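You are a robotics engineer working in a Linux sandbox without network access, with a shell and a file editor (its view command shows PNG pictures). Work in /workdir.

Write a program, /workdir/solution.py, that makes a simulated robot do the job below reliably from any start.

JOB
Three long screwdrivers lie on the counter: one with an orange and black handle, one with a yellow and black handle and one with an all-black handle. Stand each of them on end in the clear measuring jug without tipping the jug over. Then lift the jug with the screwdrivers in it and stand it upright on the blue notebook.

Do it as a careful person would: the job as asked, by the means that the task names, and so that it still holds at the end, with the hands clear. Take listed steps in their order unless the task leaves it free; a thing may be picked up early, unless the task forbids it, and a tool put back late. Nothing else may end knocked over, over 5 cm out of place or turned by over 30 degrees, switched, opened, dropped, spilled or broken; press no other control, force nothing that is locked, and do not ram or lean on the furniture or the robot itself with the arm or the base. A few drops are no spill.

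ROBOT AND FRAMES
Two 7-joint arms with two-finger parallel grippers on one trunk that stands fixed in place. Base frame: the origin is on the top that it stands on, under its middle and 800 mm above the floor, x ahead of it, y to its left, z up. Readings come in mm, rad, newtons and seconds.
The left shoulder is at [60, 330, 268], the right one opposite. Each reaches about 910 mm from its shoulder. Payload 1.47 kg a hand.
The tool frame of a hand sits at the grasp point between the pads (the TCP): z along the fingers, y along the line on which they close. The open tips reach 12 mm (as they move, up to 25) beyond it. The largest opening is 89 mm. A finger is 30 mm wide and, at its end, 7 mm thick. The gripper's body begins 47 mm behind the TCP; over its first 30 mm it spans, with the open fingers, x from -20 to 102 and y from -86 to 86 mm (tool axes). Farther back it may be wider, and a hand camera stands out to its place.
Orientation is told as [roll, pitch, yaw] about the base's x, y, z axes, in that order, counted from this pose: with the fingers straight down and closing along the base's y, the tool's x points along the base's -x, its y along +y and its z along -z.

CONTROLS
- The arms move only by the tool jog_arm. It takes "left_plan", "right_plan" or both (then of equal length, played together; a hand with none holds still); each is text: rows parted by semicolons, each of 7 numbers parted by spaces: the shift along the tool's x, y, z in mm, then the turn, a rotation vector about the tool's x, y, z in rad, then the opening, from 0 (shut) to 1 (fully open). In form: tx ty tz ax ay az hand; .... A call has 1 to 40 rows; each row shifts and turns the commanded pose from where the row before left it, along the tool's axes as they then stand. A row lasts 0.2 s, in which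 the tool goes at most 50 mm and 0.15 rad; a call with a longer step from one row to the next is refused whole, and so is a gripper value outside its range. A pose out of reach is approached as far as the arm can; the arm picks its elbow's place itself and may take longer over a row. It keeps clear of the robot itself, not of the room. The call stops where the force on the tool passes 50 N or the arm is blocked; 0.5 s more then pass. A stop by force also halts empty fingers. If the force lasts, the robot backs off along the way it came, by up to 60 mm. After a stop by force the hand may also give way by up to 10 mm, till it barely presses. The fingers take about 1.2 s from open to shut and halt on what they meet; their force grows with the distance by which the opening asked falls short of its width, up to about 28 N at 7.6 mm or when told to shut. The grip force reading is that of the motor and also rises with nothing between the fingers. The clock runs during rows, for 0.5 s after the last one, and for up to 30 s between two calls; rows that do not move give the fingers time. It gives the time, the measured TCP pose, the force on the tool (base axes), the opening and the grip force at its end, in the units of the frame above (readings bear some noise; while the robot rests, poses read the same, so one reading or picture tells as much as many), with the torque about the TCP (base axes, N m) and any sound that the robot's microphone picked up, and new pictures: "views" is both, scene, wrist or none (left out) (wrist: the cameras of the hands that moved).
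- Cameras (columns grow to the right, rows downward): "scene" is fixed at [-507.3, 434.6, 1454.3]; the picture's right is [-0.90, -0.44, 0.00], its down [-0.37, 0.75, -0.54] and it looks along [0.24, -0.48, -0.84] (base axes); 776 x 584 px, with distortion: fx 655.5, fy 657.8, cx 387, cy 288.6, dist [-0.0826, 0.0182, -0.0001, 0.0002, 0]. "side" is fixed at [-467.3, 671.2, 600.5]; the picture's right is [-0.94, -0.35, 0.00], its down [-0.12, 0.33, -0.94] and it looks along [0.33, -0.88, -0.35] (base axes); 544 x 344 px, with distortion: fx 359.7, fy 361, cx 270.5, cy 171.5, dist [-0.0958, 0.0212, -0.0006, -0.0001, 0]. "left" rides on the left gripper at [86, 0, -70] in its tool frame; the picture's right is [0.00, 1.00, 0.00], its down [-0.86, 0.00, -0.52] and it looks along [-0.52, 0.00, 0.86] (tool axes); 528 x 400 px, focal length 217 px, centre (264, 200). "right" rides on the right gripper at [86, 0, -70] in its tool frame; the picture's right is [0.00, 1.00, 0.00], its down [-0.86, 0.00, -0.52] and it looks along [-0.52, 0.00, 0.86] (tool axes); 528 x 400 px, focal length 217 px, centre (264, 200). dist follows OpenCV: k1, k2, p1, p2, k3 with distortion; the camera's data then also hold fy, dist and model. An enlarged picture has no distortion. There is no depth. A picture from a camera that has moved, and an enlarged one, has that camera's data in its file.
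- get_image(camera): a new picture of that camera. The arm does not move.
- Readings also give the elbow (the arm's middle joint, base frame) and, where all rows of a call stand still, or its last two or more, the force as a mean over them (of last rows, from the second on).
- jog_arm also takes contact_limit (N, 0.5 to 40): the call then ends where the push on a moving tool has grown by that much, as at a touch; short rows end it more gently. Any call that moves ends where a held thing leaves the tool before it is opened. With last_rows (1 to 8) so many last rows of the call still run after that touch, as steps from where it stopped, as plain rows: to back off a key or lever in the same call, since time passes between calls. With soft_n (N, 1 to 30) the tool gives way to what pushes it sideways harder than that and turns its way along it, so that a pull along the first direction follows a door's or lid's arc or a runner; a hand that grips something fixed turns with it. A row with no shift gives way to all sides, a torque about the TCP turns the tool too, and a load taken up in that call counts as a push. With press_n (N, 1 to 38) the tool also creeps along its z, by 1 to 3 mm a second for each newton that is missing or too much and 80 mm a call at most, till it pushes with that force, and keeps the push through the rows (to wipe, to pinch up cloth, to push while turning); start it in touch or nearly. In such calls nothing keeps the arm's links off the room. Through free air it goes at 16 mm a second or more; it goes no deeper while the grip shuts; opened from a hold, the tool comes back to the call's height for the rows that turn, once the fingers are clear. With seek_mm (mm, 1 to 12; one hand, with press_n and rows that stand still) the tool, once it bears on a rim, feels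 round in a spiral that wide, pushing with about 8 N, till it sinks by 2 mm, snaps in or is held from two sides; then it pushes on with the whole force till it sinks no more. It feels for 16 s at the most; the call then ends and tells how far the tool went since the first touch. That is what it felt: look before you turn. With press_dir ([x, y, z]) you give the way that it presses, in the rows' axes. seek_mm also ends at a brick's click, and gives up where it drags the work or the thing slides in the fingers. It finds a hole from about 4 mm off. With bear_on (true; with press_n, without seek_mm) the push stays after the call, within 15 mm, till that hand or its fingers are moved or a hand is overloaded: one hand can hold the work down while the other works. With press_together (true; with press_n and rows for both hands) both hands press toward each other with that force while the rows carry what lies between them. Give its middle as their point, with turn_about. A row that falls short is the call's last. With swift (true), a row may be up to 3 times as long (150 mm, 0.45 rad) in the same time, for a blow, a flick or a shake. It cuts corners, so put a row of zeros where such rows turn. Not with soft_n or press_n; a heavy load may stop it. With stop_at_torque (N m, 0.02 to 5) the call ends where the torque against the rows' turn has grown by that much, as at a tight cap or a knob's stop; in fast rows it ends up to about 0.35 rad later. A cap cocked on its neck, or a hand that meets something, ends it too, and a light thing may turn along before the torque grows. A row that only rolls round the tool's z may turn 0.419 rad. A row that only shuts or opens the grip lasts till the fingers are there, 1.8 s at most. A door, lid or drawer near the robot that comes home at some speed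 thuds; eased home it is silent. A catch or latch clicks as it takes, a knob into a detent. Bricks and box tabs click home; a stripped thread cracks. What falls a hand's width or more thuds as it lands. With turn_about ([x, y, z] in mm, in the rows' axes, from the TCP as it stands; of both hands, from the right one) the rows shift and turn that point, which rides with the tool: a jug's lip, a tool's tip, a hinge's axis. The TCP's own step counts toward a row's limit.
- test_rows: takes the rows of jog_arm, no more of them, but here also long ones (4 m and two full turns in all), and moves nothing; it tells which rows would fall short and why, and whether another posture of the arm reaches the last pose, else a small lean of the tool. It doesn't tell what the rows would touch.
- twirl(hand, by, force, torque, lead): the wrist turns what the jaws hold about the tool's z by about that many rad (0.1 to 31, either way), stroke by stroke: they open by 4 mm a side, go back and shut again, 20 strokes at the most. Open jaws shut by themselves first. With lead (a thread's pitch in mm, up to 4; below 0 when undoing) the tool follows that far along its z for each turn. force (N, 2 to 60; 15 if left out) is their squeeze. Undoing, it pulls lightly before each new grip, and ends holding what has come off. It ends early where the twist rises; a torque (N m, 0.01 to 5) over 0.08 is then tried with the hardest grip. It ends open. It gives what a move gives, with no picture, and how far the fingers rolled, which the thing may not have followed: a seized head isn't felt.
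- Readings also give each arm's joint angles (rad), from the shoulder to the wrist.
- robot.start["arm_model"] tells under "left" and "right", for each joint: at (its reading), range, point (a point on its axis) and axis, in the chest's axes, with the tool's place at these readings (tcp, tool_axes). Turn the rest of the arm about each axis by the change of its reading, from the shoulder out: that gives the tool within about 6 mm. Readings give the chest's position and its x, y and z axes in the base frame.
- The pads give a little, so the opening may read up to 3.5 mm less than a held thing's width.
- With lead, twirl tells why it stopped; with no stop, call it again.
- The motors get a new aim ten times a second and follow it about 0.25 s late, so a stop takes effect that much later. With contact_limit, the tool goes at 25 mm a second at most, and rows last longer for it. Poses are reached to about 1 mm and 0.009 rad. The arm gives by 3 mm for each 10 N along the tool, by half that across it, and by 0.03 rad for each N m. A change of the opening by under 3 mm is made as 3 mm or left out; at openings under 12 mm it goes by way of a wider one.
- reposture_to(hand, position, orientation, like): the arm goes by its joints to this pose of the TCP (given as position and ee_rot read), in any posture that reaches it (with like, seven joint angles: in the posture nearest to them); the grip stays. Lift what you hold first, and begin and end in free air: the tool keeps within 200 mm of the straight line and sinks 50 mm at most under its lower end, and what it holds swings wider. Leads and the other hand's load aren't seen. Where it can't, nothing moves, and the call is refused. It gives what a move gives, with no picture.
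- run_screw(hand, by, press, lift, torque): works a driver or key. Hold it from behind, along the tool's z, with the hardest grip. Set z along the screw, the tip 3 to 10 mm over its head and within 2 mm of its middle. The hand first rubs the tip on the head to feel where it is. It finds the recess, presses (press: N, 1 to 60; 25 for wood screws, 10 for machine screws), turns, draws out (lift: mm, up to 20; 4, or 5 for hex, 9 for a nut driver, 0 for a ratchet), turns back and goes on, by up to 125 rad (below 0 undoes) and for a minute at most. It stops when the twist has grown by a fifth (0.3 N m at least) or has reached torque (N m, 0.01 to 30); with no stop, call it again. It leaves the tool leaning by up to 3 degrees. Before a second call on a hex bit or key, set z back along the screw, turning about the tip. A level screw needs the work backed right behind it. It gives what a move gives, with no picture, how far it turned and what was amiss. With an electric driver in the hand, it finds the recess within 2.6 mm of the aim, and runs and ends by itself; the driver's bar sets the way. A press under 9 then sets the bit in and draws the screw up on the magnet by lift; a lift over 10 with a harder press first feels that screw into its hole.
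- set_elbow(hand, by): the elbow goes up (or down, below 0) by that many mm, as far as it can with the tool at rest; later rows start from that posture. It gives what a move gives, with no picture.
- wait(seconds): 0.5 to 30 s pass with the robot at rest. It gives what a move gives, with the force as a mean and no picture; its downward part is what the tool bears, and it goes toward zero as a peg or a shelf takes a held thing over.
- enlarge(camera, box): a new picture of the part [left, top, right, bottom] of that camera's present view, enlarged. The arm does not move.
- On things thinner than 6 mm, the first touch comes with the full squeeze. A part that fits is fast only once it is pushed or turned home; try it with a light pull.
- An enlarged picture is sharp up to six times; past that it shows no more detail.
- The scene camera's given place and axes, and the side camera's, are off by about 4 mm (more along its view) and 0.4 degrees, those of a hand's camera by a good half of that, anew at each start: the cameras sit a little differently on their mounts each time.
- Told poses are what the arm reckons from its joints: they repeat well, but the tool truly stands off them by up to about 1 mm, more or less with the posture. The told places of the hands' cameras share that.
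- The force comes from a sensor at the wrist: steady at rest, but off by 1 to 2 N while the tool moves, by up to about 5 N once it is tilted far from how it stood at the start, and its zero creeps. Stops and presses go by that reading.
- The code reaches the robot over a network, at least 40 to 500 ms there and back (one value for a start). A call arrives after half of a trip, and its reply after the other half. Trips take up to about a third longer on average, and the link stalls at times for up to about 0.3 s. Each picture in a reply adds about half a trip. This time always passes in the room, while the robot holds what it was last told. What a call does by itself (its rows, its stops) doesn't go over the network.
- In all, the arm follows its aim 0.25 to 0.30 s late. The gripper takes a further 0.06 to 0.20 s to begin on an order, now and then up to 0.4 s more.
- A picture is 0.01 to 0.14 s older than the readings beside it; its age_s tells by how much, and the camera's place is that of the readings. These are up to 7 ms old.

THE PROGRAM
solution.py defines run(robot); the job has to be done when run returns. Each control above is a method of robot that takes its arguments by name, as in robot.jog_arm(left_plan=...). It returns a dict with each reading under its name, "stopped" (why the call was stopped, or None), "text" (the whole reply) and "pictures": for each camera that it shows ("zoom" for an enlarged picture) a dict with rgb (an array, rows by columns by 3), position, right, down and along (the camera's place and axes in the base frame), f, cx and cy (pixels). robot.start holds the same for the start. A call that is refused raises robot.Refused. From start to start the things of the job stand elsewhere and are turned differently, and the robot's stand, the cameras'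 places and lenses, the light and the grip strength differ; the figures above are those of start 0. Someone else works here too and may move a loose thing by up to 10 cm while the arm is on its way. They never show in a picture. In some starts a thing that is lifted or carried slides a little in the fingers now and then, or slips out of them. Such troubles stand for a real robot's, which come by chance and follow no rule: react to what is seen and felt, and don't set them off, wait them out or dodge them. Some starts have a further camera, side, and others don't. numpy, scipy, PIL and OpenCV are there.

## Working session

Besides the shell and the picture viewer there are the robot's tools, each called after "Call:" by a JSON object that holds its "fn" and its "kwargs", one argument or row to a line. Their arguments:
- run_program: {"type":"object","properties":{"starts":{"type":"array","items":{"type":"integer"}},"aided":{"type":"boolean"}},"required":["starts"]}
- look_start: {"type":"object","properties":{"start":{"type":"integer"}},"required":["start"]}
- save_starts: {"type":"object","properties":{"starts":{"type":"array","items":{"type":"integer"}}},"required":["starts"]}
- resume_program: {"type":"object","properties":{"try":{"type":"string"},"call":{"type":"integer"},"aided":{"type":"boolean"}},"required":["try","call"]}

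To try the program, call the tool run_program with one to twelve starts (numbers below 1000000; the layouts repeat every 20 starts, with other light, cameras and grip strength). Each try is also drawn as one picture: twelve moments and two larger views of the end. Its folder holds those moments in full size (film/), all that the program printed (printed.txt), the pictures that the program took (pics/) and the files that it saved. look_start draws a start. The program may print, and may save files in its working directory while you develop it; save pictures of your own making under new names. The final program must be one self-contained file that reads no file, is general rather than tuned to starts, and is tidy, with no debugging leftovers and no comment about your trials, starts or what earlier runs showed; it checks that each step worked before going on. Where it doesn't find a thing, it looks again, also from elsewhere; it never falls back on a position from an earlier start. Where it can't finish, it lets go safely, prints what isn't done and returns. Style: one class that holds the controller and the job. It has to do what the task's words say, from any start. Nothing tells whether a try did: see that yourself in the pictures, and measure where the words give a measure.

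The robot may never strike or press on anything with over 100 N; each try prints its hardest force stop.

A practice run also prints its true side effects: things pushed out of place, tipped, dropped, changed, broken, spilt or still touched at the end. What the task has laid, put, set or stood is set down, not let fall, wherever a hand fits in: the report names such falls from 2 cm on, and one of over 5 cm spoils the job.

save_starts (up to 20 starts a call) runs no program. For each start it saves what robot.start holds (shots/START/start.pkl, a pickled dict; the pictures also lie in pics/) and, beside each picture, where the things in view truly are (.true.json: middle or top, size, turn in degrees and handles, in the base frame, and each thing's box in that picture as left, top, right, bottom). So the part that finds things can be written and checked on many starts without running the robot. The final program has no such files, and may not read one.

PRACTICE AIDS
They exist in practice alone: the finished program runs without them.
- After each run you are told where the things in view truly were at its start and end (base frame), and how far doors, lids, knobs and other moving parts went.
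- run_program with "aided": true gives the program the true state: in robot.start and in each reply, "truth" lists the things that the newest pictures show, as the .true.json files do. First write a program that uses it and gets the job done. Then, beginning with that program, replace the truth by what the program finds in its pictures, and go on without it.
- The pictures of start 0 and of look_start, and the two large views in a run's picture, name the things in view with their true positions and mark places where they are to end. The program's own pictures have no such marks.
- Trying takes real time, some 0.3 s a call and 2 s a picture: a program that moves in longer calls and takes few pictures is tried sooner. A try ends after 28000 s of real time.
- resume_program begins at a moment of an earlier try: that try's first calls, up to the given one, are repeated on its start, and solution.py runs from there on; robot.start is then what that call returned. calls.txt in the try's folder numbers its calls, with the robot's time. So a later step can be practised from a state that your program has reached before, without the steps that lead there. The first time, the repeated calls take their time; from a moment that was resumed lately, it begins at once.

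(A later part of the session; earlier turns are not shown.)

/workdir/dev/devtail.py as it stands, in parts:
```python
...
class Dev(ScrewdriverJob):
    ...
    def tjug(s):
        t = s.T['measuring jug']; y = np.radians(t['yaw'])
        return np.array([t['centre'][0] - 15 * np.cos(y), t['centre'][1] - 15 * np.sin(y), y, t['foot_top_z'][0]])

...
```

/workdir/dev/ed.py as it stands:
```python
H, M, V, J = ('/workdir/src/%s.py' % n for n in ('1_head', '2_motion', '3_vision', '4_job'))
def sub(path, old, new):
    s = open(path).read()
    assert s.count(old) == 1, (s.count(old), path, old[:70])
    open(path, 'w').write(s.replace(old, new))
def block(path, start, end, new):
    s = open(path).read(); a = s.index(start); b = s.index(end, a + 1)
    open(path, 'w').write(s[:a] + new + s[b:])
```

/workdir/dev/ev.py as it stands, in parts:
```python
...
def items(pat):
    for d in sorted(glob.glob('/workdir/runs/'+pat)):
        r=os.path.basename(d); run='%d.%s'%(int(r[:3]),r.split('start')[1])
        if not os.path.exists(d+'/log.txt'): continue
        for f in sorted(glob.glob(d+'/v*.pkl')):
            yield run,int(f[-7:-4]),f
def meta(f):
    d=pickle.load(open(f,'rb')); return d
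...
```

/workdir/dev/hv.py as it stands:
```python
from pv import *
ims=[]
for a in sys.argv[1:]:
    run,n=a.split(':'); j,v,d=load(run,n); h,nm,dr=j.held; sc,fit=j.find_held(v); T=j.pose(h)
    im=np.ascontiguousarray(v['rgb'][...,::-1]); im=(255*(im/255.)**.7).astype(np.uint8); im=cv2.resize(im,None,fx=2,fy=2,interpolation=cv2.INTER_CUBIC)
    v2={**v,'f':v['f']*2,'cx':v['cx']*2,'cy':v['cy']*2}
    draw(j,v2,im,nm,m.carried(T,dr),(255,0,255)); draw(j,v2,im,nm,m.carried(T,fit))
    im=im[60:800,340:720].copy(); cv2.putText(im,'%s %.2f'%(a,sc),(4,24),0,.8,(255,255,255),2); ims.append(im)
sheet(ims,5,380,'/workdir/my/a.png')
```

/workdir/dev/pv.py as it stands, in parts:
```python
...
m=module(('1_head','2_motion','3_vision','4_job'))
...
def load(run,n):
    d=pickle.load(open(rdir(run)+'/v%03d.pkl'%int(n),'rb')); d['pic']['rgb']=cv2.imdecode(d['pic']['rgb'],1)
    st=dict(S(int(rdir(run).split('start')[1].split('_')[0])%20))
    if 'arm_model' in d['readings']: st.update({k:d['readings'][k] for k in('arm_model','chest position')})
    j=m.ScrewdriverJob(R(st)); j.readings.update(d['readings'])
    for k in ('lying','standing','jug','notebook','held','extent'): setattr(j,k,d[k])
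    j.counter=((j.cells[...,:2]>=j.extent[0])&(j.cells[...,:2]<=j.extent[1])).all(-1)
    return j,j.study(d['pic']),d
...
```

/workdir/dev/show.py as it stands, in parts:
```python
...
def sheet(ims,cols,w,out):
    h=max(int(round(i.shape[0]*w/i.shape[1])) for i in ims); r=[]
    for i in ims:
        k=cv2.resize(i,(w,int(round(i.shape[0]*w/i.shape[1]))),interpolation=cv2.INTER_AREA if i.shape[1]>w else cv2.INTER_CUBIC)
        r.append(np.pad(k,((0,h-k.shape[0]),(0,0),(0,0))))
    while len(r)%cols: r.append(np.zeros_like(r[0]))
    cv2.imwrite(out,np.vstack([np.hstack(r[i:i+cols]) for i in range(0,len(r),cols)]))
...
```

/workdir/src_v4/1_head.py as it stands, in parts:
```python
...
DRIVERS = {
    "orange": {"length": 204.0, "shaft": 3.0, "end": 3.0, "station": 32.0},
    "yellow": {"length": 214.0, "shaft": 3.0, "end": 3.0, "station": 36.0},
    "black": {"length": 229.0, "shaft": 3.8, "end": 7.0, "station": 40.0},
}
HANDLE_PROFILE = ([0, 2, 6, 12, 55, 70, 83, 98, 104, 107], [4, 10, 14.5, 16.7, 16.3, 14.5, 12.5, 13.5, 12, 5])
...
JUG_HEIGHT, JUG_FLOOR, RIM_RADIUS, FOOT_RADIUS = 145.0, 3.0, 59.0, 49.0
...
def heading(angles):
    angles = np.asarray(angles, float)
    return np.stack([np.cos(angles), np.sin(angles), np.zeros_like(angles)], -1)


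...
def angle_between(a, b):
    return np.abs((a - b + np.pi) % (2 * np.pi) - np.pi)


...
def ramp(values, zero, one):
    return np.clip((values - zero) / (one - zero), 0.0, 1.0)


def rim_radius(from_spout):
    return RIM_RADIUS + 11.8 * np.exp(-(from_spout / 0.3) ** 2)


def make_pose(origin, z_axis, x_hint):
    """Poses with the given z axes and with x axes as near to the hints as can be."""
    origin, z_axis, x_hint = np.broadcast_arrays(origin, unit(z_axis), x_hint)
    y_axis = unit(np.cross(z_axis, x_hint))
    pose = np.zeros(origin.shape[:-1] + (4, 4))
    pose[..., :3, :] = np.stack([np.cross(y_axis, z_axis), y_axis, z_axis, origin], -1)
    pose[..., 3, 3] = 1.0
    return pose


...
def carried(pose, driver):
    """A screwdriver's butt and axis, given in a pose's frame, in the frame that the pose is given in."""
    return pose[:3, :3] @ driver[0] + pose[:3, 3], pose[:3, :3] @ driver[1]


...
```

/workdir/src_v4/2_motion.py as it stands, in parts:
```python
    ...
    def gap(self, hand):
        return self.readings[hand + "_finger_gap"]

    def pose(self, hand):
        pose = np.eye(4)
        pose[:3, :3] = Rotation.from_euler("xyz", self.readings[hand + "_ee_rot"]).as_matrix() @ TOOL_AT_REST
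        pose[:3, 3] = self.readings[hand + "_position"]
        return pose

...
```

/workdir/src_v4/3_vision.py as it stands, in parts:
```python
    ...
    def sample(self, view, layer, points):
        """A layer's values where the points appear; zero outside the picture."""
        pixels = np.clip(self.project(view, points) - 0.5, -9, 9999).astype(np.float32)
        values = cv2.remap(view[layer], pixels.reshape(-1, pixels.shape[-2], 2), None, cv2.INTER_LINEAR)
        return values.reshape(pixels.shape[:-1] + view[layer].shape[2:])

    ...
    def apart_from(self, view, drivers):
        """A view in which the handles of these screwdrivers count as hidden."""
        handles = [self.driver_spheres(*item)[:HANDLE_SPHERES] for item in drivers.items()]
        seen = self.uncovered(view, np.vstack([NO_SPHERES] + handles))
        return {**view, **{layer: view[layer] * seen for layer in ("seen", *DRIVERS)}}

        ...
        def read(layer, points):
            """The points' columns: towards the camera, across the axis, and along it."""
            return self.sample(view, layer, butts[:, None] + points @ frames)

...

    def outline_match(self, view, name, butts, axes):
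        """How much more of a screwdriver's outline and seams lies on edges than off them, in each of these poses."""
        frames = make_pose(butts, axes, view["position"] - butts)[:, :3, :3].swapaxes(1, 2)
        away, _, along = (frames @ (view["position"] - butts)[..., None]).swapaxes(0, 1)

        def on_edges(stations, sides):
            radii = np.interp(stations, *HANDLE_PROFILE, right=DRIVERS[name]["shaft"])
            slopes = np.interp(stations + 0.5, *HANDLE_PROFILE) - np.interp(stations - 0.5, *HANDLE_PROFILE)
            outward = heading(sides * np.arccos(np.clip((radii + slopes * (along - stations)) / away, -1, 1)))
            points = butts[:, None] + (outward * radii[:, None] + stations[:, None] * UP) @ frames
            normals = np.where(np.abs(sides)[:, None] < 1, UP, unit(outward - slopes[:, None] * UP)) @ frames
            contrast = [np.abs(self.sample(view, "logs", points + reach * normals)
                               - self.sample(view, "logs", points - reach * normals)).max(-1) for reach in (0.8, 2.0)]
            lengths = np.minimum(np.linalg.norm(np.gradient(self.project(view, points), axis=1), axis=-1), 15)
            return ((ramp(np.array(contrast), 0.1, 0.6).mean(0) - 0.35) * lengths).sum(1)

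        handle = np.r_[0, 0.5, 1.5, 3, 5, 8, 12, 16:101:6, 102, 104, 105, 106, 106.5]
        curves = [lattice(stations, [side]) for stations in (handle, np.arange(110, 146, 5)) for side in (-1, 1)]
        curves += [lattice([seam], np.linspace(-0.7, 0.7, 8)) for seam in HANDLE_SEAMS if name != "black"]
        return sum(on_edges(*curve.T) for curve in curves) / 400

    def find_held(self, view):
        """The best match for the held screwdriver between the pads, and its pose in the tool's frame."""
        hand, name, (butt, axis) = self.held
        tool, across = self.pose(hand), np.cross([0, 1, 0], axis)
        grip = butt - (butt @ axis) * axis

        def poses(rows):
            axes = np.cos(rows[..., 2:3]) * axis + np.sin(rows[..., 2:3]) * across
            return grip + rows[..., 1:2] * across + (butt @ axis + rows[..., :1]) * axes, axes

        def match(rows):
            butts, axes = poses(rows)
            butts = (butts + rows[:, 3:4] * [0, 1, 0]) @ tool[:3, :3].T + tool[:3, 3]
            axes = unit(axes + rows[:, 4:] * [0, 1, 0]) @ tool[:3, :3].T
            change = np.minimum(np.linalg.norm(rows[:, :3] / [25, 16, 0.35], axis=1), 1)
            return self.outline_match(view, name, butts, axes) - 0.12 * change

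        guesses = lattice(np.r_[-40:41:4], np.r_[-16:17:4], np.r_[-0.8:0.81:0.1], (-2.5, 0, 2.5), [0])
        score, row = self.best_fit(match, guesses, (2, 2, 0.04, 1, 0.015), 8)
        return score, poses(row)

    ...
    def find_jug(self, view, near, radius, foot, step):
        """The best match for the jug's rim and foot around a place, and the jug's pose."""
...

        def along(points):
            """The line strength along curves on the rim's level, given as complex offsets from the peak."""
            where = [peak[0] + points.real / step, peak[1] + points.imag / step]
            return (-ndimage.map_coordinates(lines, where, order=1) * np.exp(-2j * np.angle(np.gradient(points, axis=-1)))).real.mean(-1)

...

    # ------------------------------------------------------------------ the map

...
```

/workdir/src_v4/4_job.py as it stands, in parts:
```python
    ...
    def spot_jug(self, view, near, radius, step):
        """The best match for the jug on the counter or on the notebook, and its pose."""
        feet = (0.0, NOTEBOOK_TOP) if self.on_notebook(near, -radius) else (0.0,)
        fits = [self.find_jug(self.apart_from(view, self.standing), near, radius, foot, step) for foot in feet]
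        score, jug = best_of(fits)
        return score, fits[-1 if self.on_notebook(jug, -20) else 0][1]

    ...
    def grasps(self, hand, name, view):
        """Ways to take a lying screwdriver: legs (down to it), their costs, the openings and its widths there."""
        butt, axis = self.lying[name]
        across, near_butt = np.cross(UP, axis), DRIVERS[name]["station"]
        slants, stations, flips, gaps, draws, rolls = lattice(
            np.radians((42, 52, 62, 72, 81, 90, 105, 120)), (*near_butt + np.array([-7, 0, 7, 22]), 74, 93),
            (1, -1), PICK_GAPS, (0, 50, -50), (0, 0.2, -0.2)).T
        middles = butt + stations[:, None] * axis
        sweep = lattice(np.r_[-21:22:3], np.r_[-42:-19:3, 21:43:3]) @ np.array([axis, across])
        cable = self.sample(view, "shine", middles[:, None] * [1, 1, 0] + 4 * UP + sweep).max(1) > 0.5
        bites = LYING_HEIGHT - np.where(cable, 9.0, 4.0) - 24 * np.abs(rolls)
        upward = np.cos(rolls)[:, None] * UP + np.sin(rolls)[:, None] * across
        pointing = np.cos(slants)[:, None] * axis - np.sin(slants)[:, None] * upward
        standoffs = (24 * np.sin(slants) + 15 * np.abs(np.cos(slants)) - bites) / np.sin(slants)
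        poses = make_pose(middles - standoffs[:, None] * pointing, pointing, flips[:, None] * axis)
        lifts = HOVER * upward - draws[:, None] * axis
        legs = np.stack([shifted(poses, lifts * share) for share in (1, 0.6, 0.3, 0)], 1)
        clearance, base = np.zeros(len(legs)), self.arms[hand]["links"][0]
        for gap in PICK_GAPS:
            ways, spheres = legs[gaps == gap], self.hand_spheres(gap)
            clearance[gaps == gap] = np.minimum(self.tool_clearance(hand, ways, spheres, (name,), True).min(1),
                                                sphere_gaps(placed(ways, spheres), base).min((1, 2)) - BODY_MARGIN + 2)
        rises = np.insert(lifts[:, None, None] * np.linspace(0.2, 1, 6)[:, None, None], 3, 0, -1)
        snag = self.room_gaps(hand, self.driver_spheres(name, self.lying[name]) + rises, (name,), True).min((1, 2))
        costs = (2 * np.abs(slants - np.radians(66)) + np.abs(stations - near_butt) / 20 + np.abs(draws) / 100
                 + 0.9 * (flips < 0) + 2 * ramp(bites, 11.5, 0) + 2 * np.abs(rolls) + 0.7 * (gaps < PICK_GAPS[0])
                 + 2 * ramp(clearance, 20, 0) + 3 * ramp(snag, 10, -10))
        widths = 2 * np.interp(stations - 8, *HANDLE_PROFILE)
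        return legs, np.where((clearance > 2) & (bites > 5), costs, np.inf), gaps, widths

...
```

View /workdir/my/a.png

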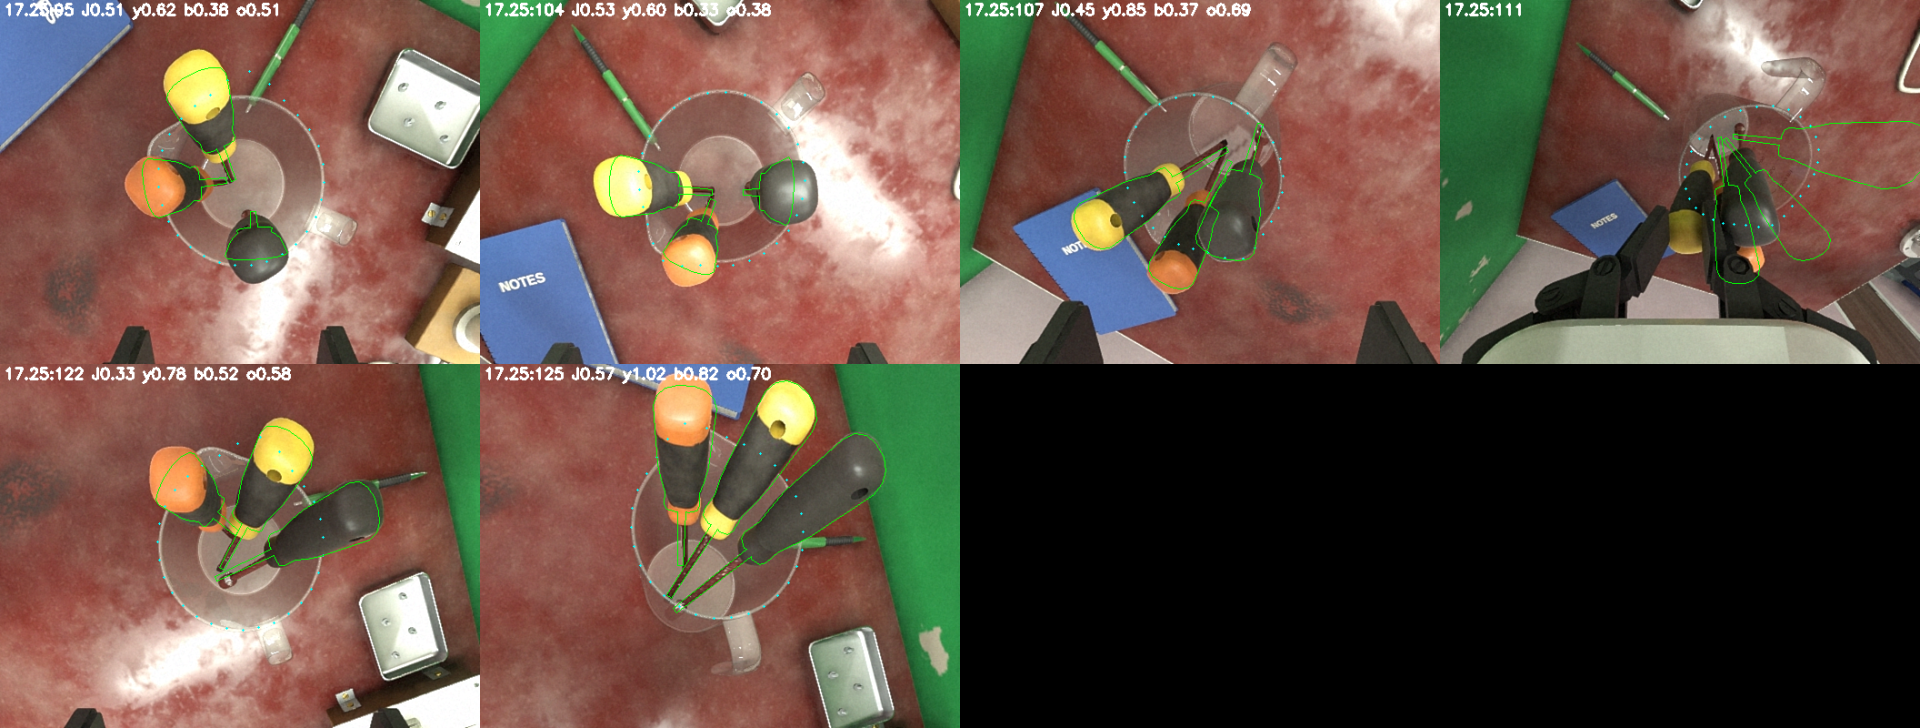

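```bash
cd /workdir && grep -h "jug [0-9]* inspect_jug" runs/01[37]_start*/log.txt | sed -E 's/.*inspect_jug ([0-9.]+).*yaw ([0-9]+).*/\2/' | sort -n | tr '\n' ' '; cat > /tmp/y.py <<'EOF'
import sys; sys.path.insert(0,'/workdir/dev')
from ev import *
ims=[]; K=0
for run,n,f in items('017*'):
    d=meta(f)
    if d['why']!=['inspect_jug','close_up']: continue
    K+=1
    if K%7: continue
    j,v,d=load(run,n); J=tjug(d['T']); sc,jug=j.spot_jug(v,j.jug,25,1.)
    t=np.arange(-80,125,.6); u=np.arange(-45,45,.6); a=m.heading(J[2]); b=m.heading(J[2]+np.pi/2)
    G=np.r_[jug[:2],J[3]+132]+t[::-1,None,None]*a+u[None,:,None]*b
    sh=j.sample(v,'shine',G); im=np.clip(sh*110+100,0,255).astype(np.uint8); ims.append(cv2.cvtColor(im,cv2.COLOR_GRAY2BGR))
sheet(ims[:12],12,150,'/workdir/my/a.png')
EOF
python /tmp/y.py
```

```text
0 0 0 0 0 0 0 0 0 0 0 0 0 0 0 0 0 0 0 0 0 0 0 0 0 0 0 0 0 0 0 0 0 0 0 0 0 0 0 0 0 0 0 0 0 0 0 0 0 1 1 1 1 1 1 1 1 1 1 1 1 1 1 1 1 1 1 1 1 1 1 1 1 2 2 2 2 2 2 2 2 2 2 2 2 2 2 2 2 2 3 3 3 3 3 3 3 3 3 3 4 4 4 5 5 5 5 6 6 6 6 8 9 21 32 36 40 45 60 72 90 91 92 93 106 109 125 174 
```

View /workdir/my/a.png

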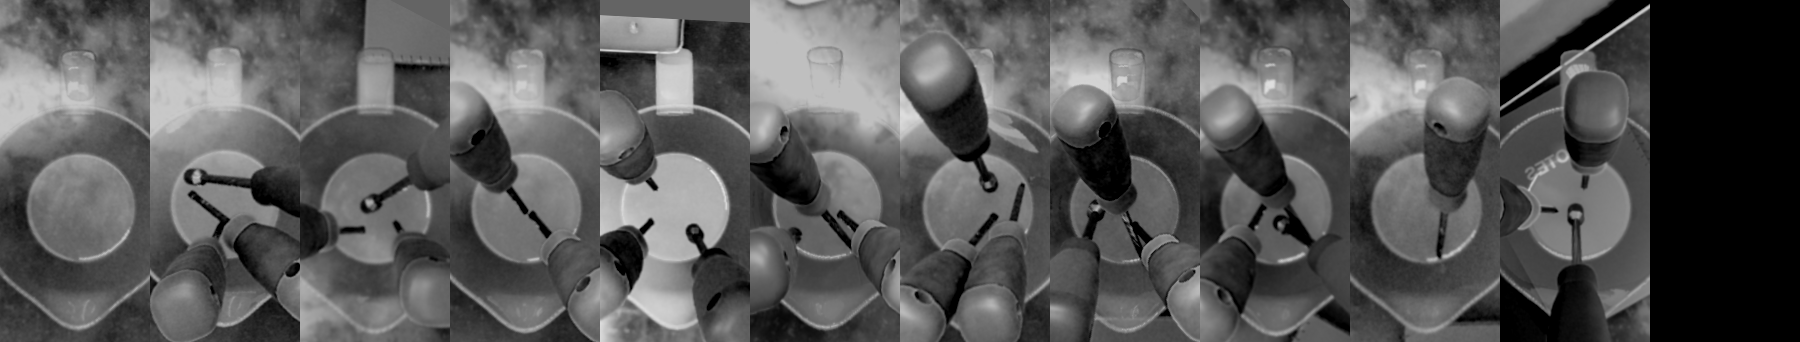

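```bash
cd /workdir && python - <<'EOF'
import sys; sys.path.insert(0,'dev')
from ed import *
old=open(V).read()
a=old.index("        def along(points):\n"); b=old.index("    # ------------------------------------------------------------------ the map")
new='''        return votes.max(), np.array([*grid[peak][:2], self.jug_turn(view, grid[peak], lines, peak, step), foot])

    def jug_turn(self, view, middle, lines, peak, step):
        """The direction of the jug's handle, from that bright strip and from the spout in the lines around a peak."""
        def along(curves):
            """The line strength along curves on the rim's level, given as complex offsets from the peak."""
            found = ndimage.map_coordinates(lines, [peak[0] + curves.real / step, peak[1] + curves.imag / step], order=1)
            return (-found * np.exp(-2j * np.angle(np.gradient(curves, axis=-1)))).real.mean(-1)

        def strip(side):
            points = turns * (np.r_[67:92:3] + 1j * side)
            return self.sample(view, "shine", middle + np.dstack([points.real, points.imag, 0 * points.real + 132]))

        directions, angles = np.radians(np.arange(0, 360, 3)), np.linspace(-0.45, 0.45, 19)
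        turns, outline = np.exp(1j * directions)[:, None], -rim_radius(angles) * np.exp(1j * angles)
        spout = np.max([along(turns * outline * scale) for scale in (0.98, 1, 1.02)], 0)
        spout -= along(-turns * RIM_RADIUS * np.exp(0.5j * angles))
        handle = ramp(np.minimum(strip(-7) - strip(-14), strip(7) - strip(14)), 0.0, 0.15).mean(1)
        self.dbg = spout, handle
        known = 0.0 if self.jug is None else ramp(angle_between(directions, self.jug[2]), 0.4, 0.1)
        return directions[np.argmax(spout + 0.6 * handle + 0.3 * known)]

'''
open(V,'w').write(old[:a].rstrip('\n')+'\n'+new+old[b:])
EOF
cat > /tmp/y.py <<'EOF'
import sys; sys.path.insert(0,'/workdir/dev')
from ev import *
D=[]
for run,n,f in items('01[37]*'):
    d=meta(f)
    if d['why']!=['inspect_jug','close_up']: continue
    j,v,d=load(run,n); J=tjug(d['T']); sc,jug=j.find_jug(j.apart_from(v,j.standing),j.jug,25,J[3] if J[3]>5 else 0.,1.)
    D.append((run,n,len(j.standing),J[2],j.jug[2],sc,*j.dbg))
pickle.dump(D,open('/tmp/yaw.pkl','wb'))
EOF
timeout 550 python /tmp/y.py; cat > /tmp/y2.py <<'EOF'
import pickle,numpy as np
D=pickle.load(open('/tmp/yaw.pkl','rb')); A=np.radians(np.arange(0,360,3)); ab=lambda a,b: np.abs((a-b+np.pi)%(2*np.pi)-np.pi)
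for w in (0,.3,.6,1,1.5):
    M=[]
    for run,n,k,t,p,sc,s,h in D:
        x=s+w*h; near=ab(A,t)<.2; M.append((x[near].max()-x[ab(A,t)>.3].max(),k))
    M=np.array(M); print(w,'wrong',(M[:,0]<0).sum(),'margins',np.percentile(M[:,0],[0,2,5,10,25,50]).round(2),'empty',np.percentile(M[M[:,1]==0,0],[0,10,50]).round(2))
EOF
python /tmp/y2.py
```

```text
0 wrong 13 margins [-0.39 -0.21 -0.08  0.    0.13  0.44] empty [0.05 0.56 1.08]
0.3 wrong 11 margins [-0.39 -0.12 -0.04  0.02  0.2   0.52] empty [0.34 0.68 1.21]
0.6 wrong 12 margins [-0.3  -0.14 -0.09  0.03  0.17  0.55] empty [0.34 0.76 1.3 ]
1 wrong 16 margins [-0.41 -0.32 -0.2  -0.1   0.2   0.59] empty [0.33 0.81 1.44]
1.5 wrong 18 margins [-0.89 -0.59 -0.42 -0.18  0.25  0.66] empty [0.33 0.96 1.54]
```

```bash
cd /workdir && python - <<'EOF'
import sys; sys.path.insert(0,'dev')
from ed import *
sub(V,'''        def strip(side):
            points = turns * (np.r_[67:92:3] + 1j * side)
            return self.sample(view, "shine", middle + np.dstack([points.real, points.imag, 0 * points.real + 132]))
''','''        def strip(layer, side):
            points = turns * (np.r_[67:92:3] + 1j * side)
            return self.sample(view, layer, middle + np.dstack([points.real, points.imag, 0 * points.real + 132]))
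''')
sub(V,'''        handle = ramp(np.minimum(strip(-7) - strip(-14), strip(7) - strip(14)), 0.0, 0.15).mean(1)
''','''        edges = np.minimum(*[strip("shine", 7 * side) - strip("shine", 14 * side) for side in (-1, 1)])
        handle = (ramp(edges, 0.02, 0.15) * strip("seen", -14) * strip("seen", 14)).mean(1)
''')
EOF
timeout 550 python /tmp/y.py; cat >> /tmp/y2.py <<'EOF'
for run,n,k,t,p,sc,s,h in D:
    x=s+.5*h; near=ab(A,t)<.2; mg=x[near].max()-x[ab(A,t)>.3].max()
    if mg<.05: print(run,n,k,'prior err %.0f'%np.degrees(ab(t,p)),'sc %.2f margin %.2f'%(sc,mg),'true s %.2f h %.2f'%(s[near].max(),h[near].max()),'best s %.2f h %.2f'%(s[x.argmax()],h[x.argmax()]))
EOF
python /tmp/y2.py
```

```text
0 wrong 13 margins [-0.39 -0.21 -0.08  0.    0.13  0.44] empty [0.05 0.56 1.08]
0.3 wrong 11 margins [-0.38 -0.12 -0.08  0.02  0.17  0.56] empty [0.35 0.68 1.22]
0.6 wrong 11 margins [-0.29 -0.19 -0.12  0.03  0.2   0.64] empty [0.36 0.76 1.31]
1 wrong 15 margins [-0.5  -0.33 -0.17 -0.04  0.24  0.71] empty [0.37 0.83 1.46]
1.5 wrong 21 margins [-0.77 -0.55 -0.36 -0.19  0.24  0.84] empty [0.38 0.96 1.57]
13.23 108 2 prior err 0 sc 0.73 margin 0.04 true s 0.23 h 0.00 best s 0.23 h 0.00
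13.24 73 2 prior err 3 sc 0.65 margin 0.03 true s 0.03 h 0.44 best s 0.01 h 0.44
13.24 104 3 prior err 0 sc 0.41 margin -0.32 true s 0.11 h 0.44 best s 0.50 h 0.14
13.26 67 2 prior err 0 sc 0.90 margin 0.02 true s 0.13 h 0.00 best s 0.13 h 0.00
17.22 130 3 prior err 8 sc 0.82 margin 0.01 true s 0.21 h 0.00 best s 0.21 h 0.00
17.25 64 2 prior err 3 sc 0.41 margin -0.12 true s -0.13 h 0.79 best s 0.08 h 0.34
17.25 95 3 prior err 45 sc 0.51 margin 0.01 true s 0.17 h 0.75 best s -0.00 h 0.75
17.25 122 3 prior err 61 sc 0.33 margin -0.14 true s 0.14 h 0.00 best s 0.03 h 0.49
17.33 125 3 prior err 0 sc 0.76 margin -0.15 true s 0.08 h 0.00 best s 0.09 h 0.29
17.33 134 3 prior err 174 sc 0.82 margin -0.13 true s 0.00 h 0.00 best s 0.08 h 0.10
17.33 159 3 prior err 21 sc 0.77 margin -0.17 true s 0.03 h 0.00 best s 0.08 h 0.22
17.34 152 3 prior err 1 sc 0.69 margin 0.01 true s 0.11 h 0.25 best s 0.01 h 0.25
17.34 155 3 prior err 5 sc 0.55 margin -0.23 true s 0.03 h 0.00 best s -0.00 h 0.54
17.38 90 3 prior err 5 sc 0.53 margin -0.05 true s 0.21 h 0.36 best s 0.00 h 0.69
17.38 99 3 prior err 5 sc 0.50 margin -0.07 true s 0.25 h 0.19 best s -0.00 h 0.73
17.38 121 3 prior err 4 sc 0.47 margin -0.11 true s 0.20 h 0.29 best s 0.25 h 0.33
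```

```bash
cd /workdir && python - <<'EOF'
import sys; sys.path.insert(0,'dev')
from ed import *
old=open(V).read()
a=old.index("        return votes.max(), np.array([*grid[peak][:2], self.jug_turn"); b=old.index("    # ------------------------------------------------------------------ the map")
new='''        return votes.max(), np.array([*grid[peak][:2], self.jug_turn(lines, peak, step), foot])

    def jug_turn(self, lines, peak, step):
        """The direction of the jug's handle, from the spout in the thin lines around a peak, unless that is hidden."""
        def along(curves):
            """The line strength along curves that are given as complex offsets from the peak."""
            where = [peak[0] + curves.real / step, peak[1] + curves.imag / step]
            slopes = np.angle(np.gradient(curves, axis=-1))
            return (-ndimage.map_coordinates(lines, where, order=1) * np.exp(-2j * slopes)).real.mean(-1)

        directions, angles = np.radians(np.arange(0, 360, 3)), np.linspace(-0.45, 0.45, 19)
        turns, outline = np.exp(1j * directions)[:, None], -rim_radius(angles) * np.exp(1j * angles)
        spout = np.max([along(turns * outline * scale) for scale in (0.98, 1, 1.02)], 0)
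        spout -= along(-turns * RIM_RADIUS * np.exp(0.5j * angles))
        if self.standing:
            spout += 0.55 * ramp(angle_between(directions, self.jug[2]), 0.4, 0.0)
        return directions[spout.argmax()]

'''
open(V,'w').write(old[:a]+new+old[b:])
# held width
sub(V,'''    def outline_match(self, view, name, butts, axes):''','''    def outline_match(self, view, name, butts, axes, girth=1.0):''')
sub(V,'''            radii = np.interp(stations, *HANDLE_PROFILE, right=DRIVERS[name]["shaft"])
''','''            radii = np.interp(stations, *HANDLE_PROFILE, right=DRIVERS[name]["shaft"] / girth) * girth
''')
sub(V,'''        grip = butt - (butt @ axis) * axis

        def poses(rows):
            axes = np.cos''','''        grip = butt - (butt @ axis) * axis
        girth = np.clip(self.gap(hand) / handle_width(-butt @ axis), 0.89, 1.0)

        def poses(rows):
            axes = np.cos''')
sub(V,"self.outline_match(view, name, butts, axes) - 0.12 * change","self.outline_match(view, name, butts, axes, girth) - 0.12 * change")
sub(H,'''def make_pose(''','''def handle_width(station):
    """The gap between pads that hold a handle's broad sides at a station."""
    return 2 * np.interp(station - 8, *HANDLE_PROFILE)


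def make_pose(''')
sub(J,'''        widths = 2 * np.interp(stations - 8, *HANDLE_PROFILE)
        return legs, np.where((clearance > 2) & (bites > 5), costs, np.inf), gaps, widths''','''        return legs, np.where((clearance > 2) & (bites > 5), costs, np.inf), gaps, handle_width(stations)''')
EOF
grep -n "set_jug" src/*.py; sed -n 118,126p runs/017_start37/log.txt | cut -c1-200;  python dev/hv.py 17.37:101 17.37:102 17.33:107 17.33:111 17.33:113
```

```text
src/4_job.py:27:    def set_jug(self, jug, turn=True):
src/4_job.py:63:                    self.set_jug(jug, turn=False)
src/4_job.py:114:                self.set_jug(jug)
src/4_job.py:145:            self.set_jug(jug, turn=False)
src/4_job.py:471:            self.set_jug(np.array([*pose[:2, 3], bearing(pose[:3, 0]), pose[2, 3]]))
src/4_job.py:493:            self.set_jug(np.r_[self.jug[:3], NOTEBOOK_TOP * self.on_notebook(self.jug, 0)])
98 jog l pick_up/glide [ 78. 714.  31.] gap 61.9 F [0.0, 0.0, 0.1] T [-0.01, 0.01, 0.02]  rows 13 lim 5 
99 jog l pick_up/set_opening [ 78. 714.  31.] gap 33.6 F [-0.4, 0.5, 0.0] T [-0.04, -0.01, 0.0]  rows 1 lim None 
100 jog l pick_up/glide [ 77. 714. 116.] gap 33.6 F [-0.1, 0.1, 0.2] T [-0.01, 0.0, 0.0]  rows 8 lim None 
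   held 101 0.24 flip +1 slant 81 tip change 170 along -63
   held 102 0.31 flip +1 slant 81 tip change 182 along -65
   plan lay_down 38 [0.5, 0.5, 0.5]
103 rep l bring_over_jug/lay_down [ 78. 713. 116.] gap 0.0 F [-0.2, 0.1, -0.2] T [-0.02, -0.02, 0.01]  dq 2.02 STOP stopped (left hand): the held thing left the tool; the commanded pose is now the mea
   DEVIATES [0.47, -0.8, -1.35, 2.58, -0.91, 0.89, -0.2] [0.01, -0.55, -1.52, 2.37, -0.54, 1.02, -2.22]
SETBACK RuntimeError('stopped (left hand): the held thing left the tool; the commanded pose is now the measured one')
```

View /workdir/my/a.png

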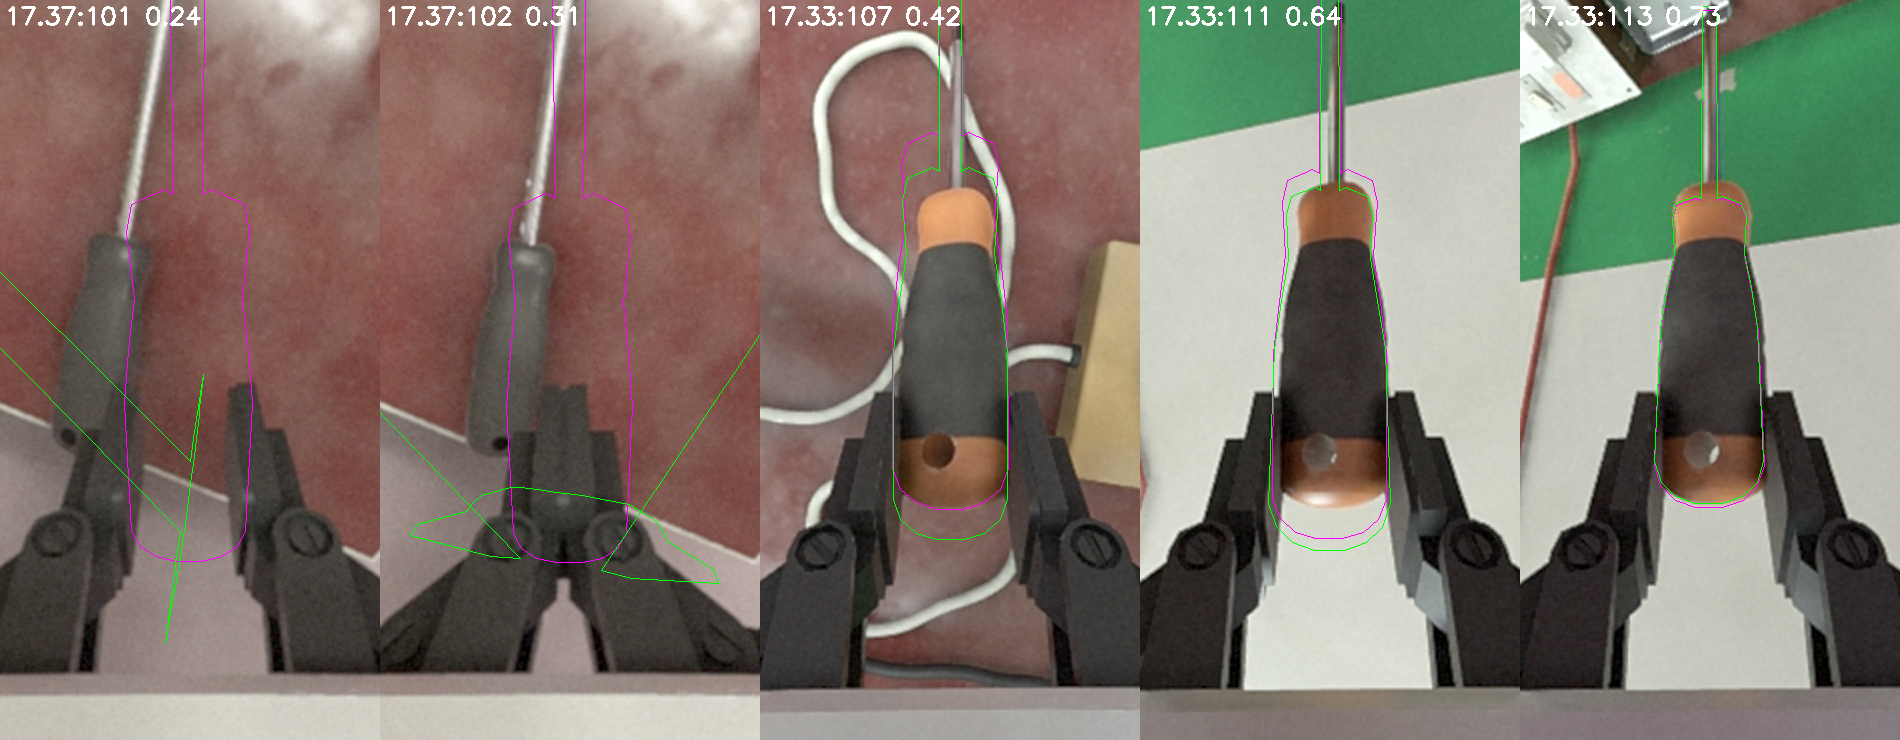

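```bash
cd /workdir && cat > /tmp/h.py <<'EOF'
import sys; sys.path.insert(0,'/workdir/dev')
from ev import *
j,v,d=load('17.33',113); t=time.time(); sc,fit=j.find_held(v); print(sc,fit,time.time()-t)
j.held=(*j.held[:2],fit); sc,fit=j.find_held(v); print(sc,fit)
for n in (107,111):
    j,v,d=load('17.33',n); b,a=m.carried(j.pose('left'),fit); print(n,j.held[2],[j.outline_match(v,'orange',b[None],a[None],g) for g in (1,.95,.9)])
    j.held=(*j.held[:2],fit); print(j.find_held(v))
EOF
python /tmp/h.py; sed -n '/TASK handle_driver orange/,/in jug/p' runs/017_start33/log.txt | cut -c1-170
```

```text
0.7283360845489075 (array([-22.25,   0.  ,  15.39]), array([0.66, 0.  , 0.75])) 2.998798131942749
0.7374366939204542 (array([-22.25,   0.  ,  15.39]), array([0.66, 0.  , 0.75]))
107 (array([-22.07,   0.  ,  12.88]), array([0.88, 0.  , 0.47])) [array([0.1]), array([0.11]), array([0.1])]
(np.float64(0.49585131917042463), (array([-19.92,  -0.  ,  11.34]), array([0.6, 0. , 0.8])))
111 (array([-30.41,  -0.  ,   8.79]), array([0.88, 0.  , 0.47])) [array([0.34]), array([0.37]), array([0.38])]
(np.float64(0.7521244659624078), (array([-22.64,   0.  ,  14.51]), array([0.66, 0.  , 0.75])))
TASK handle_driver orange 94
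95 jog l take_hand/set_opening [460. 395. 311.] gap 88.4 F [-0.2, 0.1, -0.2] T [-0.01, -0.02, 0.0]  rows 1 lim None 
   plan look_at 40 [0.4, 0.4, 0.4]
96 rep l inspect/look_at [394. 180. 256.] gap 88.4 F [-0.3, 0.3, 0.0] T [-0.05, -0.07, 0.01]  dq 0.07 
   survey 98 ['orange'] [orange grip [-2.  3. -0.] tip [-3.  3.  2.] ] [jug [-1.  2.] yaw 0 z 0/0 tilt 0] nb [  2. -30.] [735, 915]
   plan pick_up 28 [3.1, 3.4, 3.4]
99 rep l handle_driver/pick_up [394. 121. 214.] gap 88.4 F [-0.2, 0.2, -0.3] T [-0.02, 0.0, 0.01]  dq 0.04 
100 rep l handle_driver/pick_up [368.  64. 122.] gap 88.4 F [-0.1, -0.3, -0.9] T [0.11, 0.03, 0.02]  dq 0.04 
101 jog l pick_up/set_opening [368.  64. 122.] gap 62.5 F [-0.1, -0.2, -0.9] T [0.11, 0.02, 0.01]  rows 1 lim None 
   lying 102 fine_aim 0.54 [orange grip [-3.  6. -0.] tip [-1.  6.  2.] ] change [ 3. -2.  0.]
103 jog l pick_up/glide [370.  65.  88.] gap 62.5 F [0.0, -0.2, -0.8] T [0.1, 0.04, 0.03]  rows 3 lim None 
104 jog l pick_up/glide [370.  64.  37.] gap 62.5 F [-0.2, -0.1, -0.8] T [0.09, 0.01, 0.02]  rows 13 lim 5 
105 jog l pick_up/set_opening [370.  64.  37.] gap 31.8 F [-0.5, -0.8, -0.1] T [0.12, 0.01, -0.01]  rows 1 lim None 
106 jog l pick_up/glide [370.  65. 122.] gap 30.0 F [-0.2, -0.2, -1.7] T [0.04, 0.0, 0.01]  rows 8 lim None 
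   held 107 0.42 flip +1 slant 62 tip change 9 along -9
   plan bring_over_jug 23 [6.2, 6.5, 6.9]
108 rep l stand_in_jug/bring_over_jug [500.  90. 329.] gap 30.0 F [-0.5, 0.4, -0.3] T [0.05, -0.1, 0.0]  dq 0.03 
109 rep l stand_in_jug/bring_over_jug [581. 321. 507.] gap 30.0 F [-1.3, -0.4, -1.0] T [0.06, -0.08, 0.1]  dq 0.02 
110 rep l stand_in_jug/bring_over_jug [466. 404. 430.] gap 30.0 F [-1.2, -0.6, -1.3] T [0.06, -0.07, 0.09]  dq 0.02 
   held 111 0.64 flip +1 slant 62 tip change 74 along -4
   plan bring_over_jug 40 [4.3, 4.4, 4.5]
112 rep l stand_in_jug/bring_over_jug [529. 455. 451.] gap 28.5 F [-1.0, -0.1, -0.7] T [0.05, -0.1, 0.04]  dq 0.01 
   held 113 0.73 flip +1 slant 41 tip change 1 along 1
   jug 114 jug_in_scene 0.66 [ 1. 25.] [jug [ -2. -23.] yaw 0 z 0/0 tilt 0]
115 jog l stand_in_jug/glide [529. 455. 235.] gap 28.5 F [-0.6, 0.1, -0.4] T [0.04, -0.04, 0.01]  rows 29 lim 4 
116 wait [-0.7, 0.1, -0.6] [0.03, -0.05, 0.01] [-0.2, -0.3, 0.1] [0.04, -0.02, 0.0]
117 jog l lower/glide [530. 454. 205.] gap 24.8 F [-0.6, 0.1, 0.5] T [0.04, -0.08, 0.02]  rows 30 lim 1.5 STOP stopped in row 19 (left hand): TOUCH now l
118 wait [-0.5, 0.1, 0.2] [0.04, -0.07, 0.02] [-0.1, -0.1, -0.1] [0.02, -0.01, 0.0]
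   jug 119 jug_in_scene 0.35 [ 1. 26.] [jug [ -2. -25.] yaw 144 z 0/0 tilt 0]
120 jog l let_go/set_opening [530. 454. 205.] gap 60.3 F [-0.8, 0.1, 0.1] T [0.02, -0.09, 0.02]  rows 1 lim None 
121 jog l stand_in_jug/glide [491. 483. 316.] gap 60.3 F [-0.6, -0.2, 0.3] T [0.05, -0.04, 0.02]  rows 14 lim None 
   plan look_at 40 [0.4, 0.4, 0.5]
122 rep l inspect/look_at [489. 360. 311.] gap 60.3 F [-0.1, 0.1, -0.4] T [0.01, 0.01, 0.01]  dq 0.04 
   survey 124 ['jug'] [jug [-1.  2.] yaw 0 z 0/0 tilt 0] nb [  2. -30.] [735, 915]
   jug 125 inspect_jug 0.76 [1. 0.] [jug [-2.  2.] yaw 174 z 0/0 tilt 0]
   standing 125 0.54 [orange grip [  8. -19. 259.] tip [-29.  21. 247.] ] side 86 lean 25 tip [ 39. -19.]
   standing 125 0.37 [yellow grip [2. 2. 1.] tip [-3.  8. -1.] ] side 122 lean 18 tip [12.  8.]
   standing 125 0.67 [black grip [-1.  6.  3.] tip [-15.  20.   3.] ] side -108 lean 11 tip [ 19. -34.]
   jug 126 jug_in_scene 0.41 [-0. 24.] [jug [ -1. -22.] yaw 51 z 0/0 tilt 0]
   in jug ['yellow', 'black', 'orange']
```

```bash
cd /workdir && cat dev/moved.py; python dev/moved.py '017*' 2>&1 | tail -30; python dev/pv.py 17.28 12 19 17.37:42 17.37:37
```

```text
from ev import *
for d in sorted(glob.glob('/workdir/runs/'+sys.argv[1])):
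    if not os.path.exists(d+'/log.txt'): continue
    last={}; out=[]
    for f in sorted(glob.glob(d+'/v*.pkl')):
        x=meta(f)
        for k,t in x['T'].items():
            c=np.array(t['centre'],float)
            if k in last and np.linalg.norm(c-last[k])>12 and abs(c[2]-last[k][2])<6: out.append('%s %s %.0f'%(f[-7:-4],k[:7],np.linalg.norm(c-last[k])))
            last[k]=c
    print(os.path.basename(d),out)
017_start22 ['051 open in 34', '060 open in 34', '103 open in 34']
017_start25 ['063 open in 34', '073 open in 34', '073 shut in 229', '102 open in 44', '111 nut dri 32']
017_start28 ['019 nut dri 62', '052 open in 34', '092 open in 34', '116 open in 34', '121 open in 34', '127 open in 34', '144 open in 34']
017_start29 ['070 open in 44', '088 open in 34', '104 open in 34', '117 nut dri 17', '117 open in 44', '125 open in 44', '146 nut dri 112', '218 nut dri 41']
017_start30 ['057 open in 34', '062 open in 34', '118 open in 44']
017_start31 ['083 open in 34', '093 open in 34', '102 open in 34', '116 open in 44', '126 open in 44']
017_start33 ['097 shut in 230', '102 shut in 230', '111 shut in 230', '113 cross s 37']
017_start34 ['007 open in 34', '058 open in 34', '085 open in 44', '118 open in 44', '141 open in 44', '150 open in 34']
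017_start35 ['041 open in 34', '046 open in 34', '074 shut in 229', '074 open in 44', '085 open in 34']
017_start37 ['034 flat sc 37', '048 flat sc 41', '081 open in 34', '101 nut dri 32', '109 open in 34', '130 open in 34', '155 open in 34', '161 open in 34', '229 nut dri 64', '229 open in 34', '249 nut dri 47']
017_start38 ['119 open in 34']
017_start39 ['022 open in 34', '063 open in 44', '099 open in 34', '115 open in 34']
```

```bash
cd /workdir && grep -H "left the tool" runs/0*/log.txt | grep -v SETBACK | sed -E 's/runs.//; s/.log.txt:/ /; s/ F \[.*STOP/ /' | cut -c1-130; for s in 29 37; do grep -n "" runs/017_start$s/calls.txt | awk -F'[: ]' '{print $2,$3}' > /tmp/t$s; done; sed -n 10,40p runs/017_start29/log.txt | cut -c1-140; grep -n -i "slip\|slid" runs/017_start29/*.txt | grep -v log.txt | head
```

```text
013_start26 90 jog r pick_up/glide [ 378. -375.  119.] gap 0.0  stopped in row 8 (right hand): the held thing left the tool; the c
013_start27 80 rep l bring_over_jug/stride [297. 518. 146.] gap 0.0  stopped (left hand): the held thing left the tool; the comman
013_start27 97 jog l pick_up/glide [290. 493. 108.] gap 0.0  stopped in row 8 (left hand): the held thing left the tool; the comma
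017_start29 17 rep l stand_in_jug/bring_over_jug [405. 477. 149.] gap 0.0  stopped (left hand): the held thing left the tool; the 
017_start29 34 jog l pick_up/glide [436. 541. 116.] gap 0.9  stopped in row 8 (left hand): the held thing left the tool; the comma
017_start29 112 jog l pick_up/glide [450. 550. 107.] gap 0.0  stopped in row 8 (left hand): the held thing left the tool; the comm
017_start29 177 rep l bring_over_jug/lay_down [336. 521. 117.] gap 0.0  stopped (left hand): the held thing left the tool; the com
017_start29 214 jog l pick_up/glide [271. 534. 109.] gap 0.0  stopped in row 8 (left hand): the held thing left the tool; the comm
017_start37 103 rep l bring_over_jug/lay_down [ 78. 713. 116.] gap 0.0  stopped (left hand): the held thing left the tool; the com
017_start37 123 rep l bring_over_jug/lay_down [240. 672. 120.] gap 0.0  stopped (left hand): the held thing left the tool; the com
017_start37 204 jog l lower/glide [328. 466.  61.] gap 0.0  stopped in row 1 (left hand): the held thing left the tool; the comman
   plan look_at 40 [0.5, 0.6, 0.7]
6 rep l inspect/look_at [396. 407. 256.] gap 88.7 F [-1.4, 0.1, 0.1] T [-0.01, -0.2, -0.03]  dq 0.01 
   survey 8 ['black', 'jug', 'notebook', 'yellow'] [orange grip [-5.  2. -0.] tip [-5. -2. -0.] ] [yellow grip [-3. -1. -0.] tip [-3. -2. -0
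   plan pick_up 38 [1.5, 1.7, 1.8]
9 rep l handle_driver/pick_up [382. 468. 119.] gap 88.7 F [-0.3, 0.6, -0.6] T [-0.12, -0.01, 0.03]  dq 0.01 
10 jog l pick_up/set_opening [383. 469. 119.] gap 62.1 F [-0.4, 0.7, -0.9] T [-0.12, -0.02, 0.04]  rows 1 lim None 
   lying 11 fine_aim 0.78 [black grip [-3.  1. -0.] tip [-3. -3. -0.] ] change [2. 0. 0.]
12 jog l pick_up/glide [382. 464.  86.] gap 62.1 F [-0.3, 0.7, -0.6] T [-0.11, -0.01, 0.04]  rows 3 lim None 
13 jog l pick_up/glide [384. 452.  36.] gap 62.1 F [-0.5, 0.8, -0.6] T [-0.14, -0.05, 0.05]  rows 13 lim 5 
14 jog l pick_up/set_opening [384. 452.  36.] gap 34.3 F [-0.4, 1.0, -0.6] T [-0.14, -0.03, 0.07]  rows 1 lim None 
15 jog l pick_up/glide [382. 470. 120.] gap 34.3 F [-0.2, 0.6, -2.3] T [-0.11, -0.08, 0.03]  rows 8 lim None 
   held 16 0.69 flip +1 slant 72 tip change 5 along -2
   plan bring_over_jug 39 [1.1, 1.3, 1.3]
17 rep l stand_in_jug/bring_over_jug [405. 477. 149.] gap 0.0 F [-1.9, 0.7, -0.3] T [-0.08, -0.24, 0.01]  dq 1.11 STOP stopped (left hand): 
   DEVIATES [0.03, -0.17, -0.18, 2.31, -0.49, 1.04, 0.82] [-0.01, 0.03, -0.28, 2.22, -0.2, 1.21, 1.93]
SETBACK RuntimeError('stopped (left hand): the held thing left the tool; the commanded pose is now the measured one')
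TASK handle_driver black 17
18 jog l let_go/set_opening [405. 477. 149.] gap 59.7 F [-1.5, 0.4, 0.0] T [-0.05, -0.21, -0.01]  rows 1 lim None 
19 jog l take_hand/set_opening [405. 477. 149.] gap 88.7 F [-1.5, 0.3, 0.0] T [-0.04, -0.2, -0.01]  rows 1 lim None 
   plan look_at 40 [0.5, 0.5, 0.6]
20 rep l inspect/look_at [532. 305. 311.] gap 88.7 F [-1.2, -0.5, 0.3] T [0.06, -0.18, -0.04]  dq 0.01 
   survey 22 ['jug', 'notebook', 'orange', 'yellow'] [orange grip [-5. -0. -0.] tip [-5. -0. -0.] ] [yellow grip [-4. -0. -0.] tip [-4.  2. 
   jug 23 inspect_jug 0.80 [-1.  1.] [jug [1. 0.] yaw 0 z 0/0 tilt 0]
   standing 23 0.19 [black grip [-171.   46. -166.] tip [-370.   55.   12.] ] side 72 lean 7 tip [36. 25.]
   jug 24 jug_in_scene 0.65 [ 4. -2.] [jug [-3.  2.] yaw 0 z 0/0 tilt 0]
   in jug []
   plan look_at 40 [0.2, 0.3, 0.4]
25 rep l inspect/look_at [483. 502. 257.] gap 88.7 F [-1.4, 0.0, 0.1] T [0.0, -0.2, -0.04]  dq 0.02 
   survey 27 ['black', 'jug', 'notebook', 'orange', 'yellow'] [orange grip [-3.  2. -0.] tip [-3. -8. -0.] ] [yellow grip [-4.  3. -0.] tip 
   plan pick_up 40 [0.4, 0.7, 0.7]
28 rep l handle_driver/pick_up [438. 538. 117.] gap 88.7 F [-1.3, 0.4, 0.1] T [-0.05, -0.2, 0.01]  dq 0.01 
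runs/017_start29/printed.txt:2:Setback: the black screwdriver has slipped out.
runs/017_start29/printed.txt:3:Setback: the black screwdriver has slipped out.
runs/017_start29/printed.txt:8:Setback: the black screwdriver has slipped out.
```

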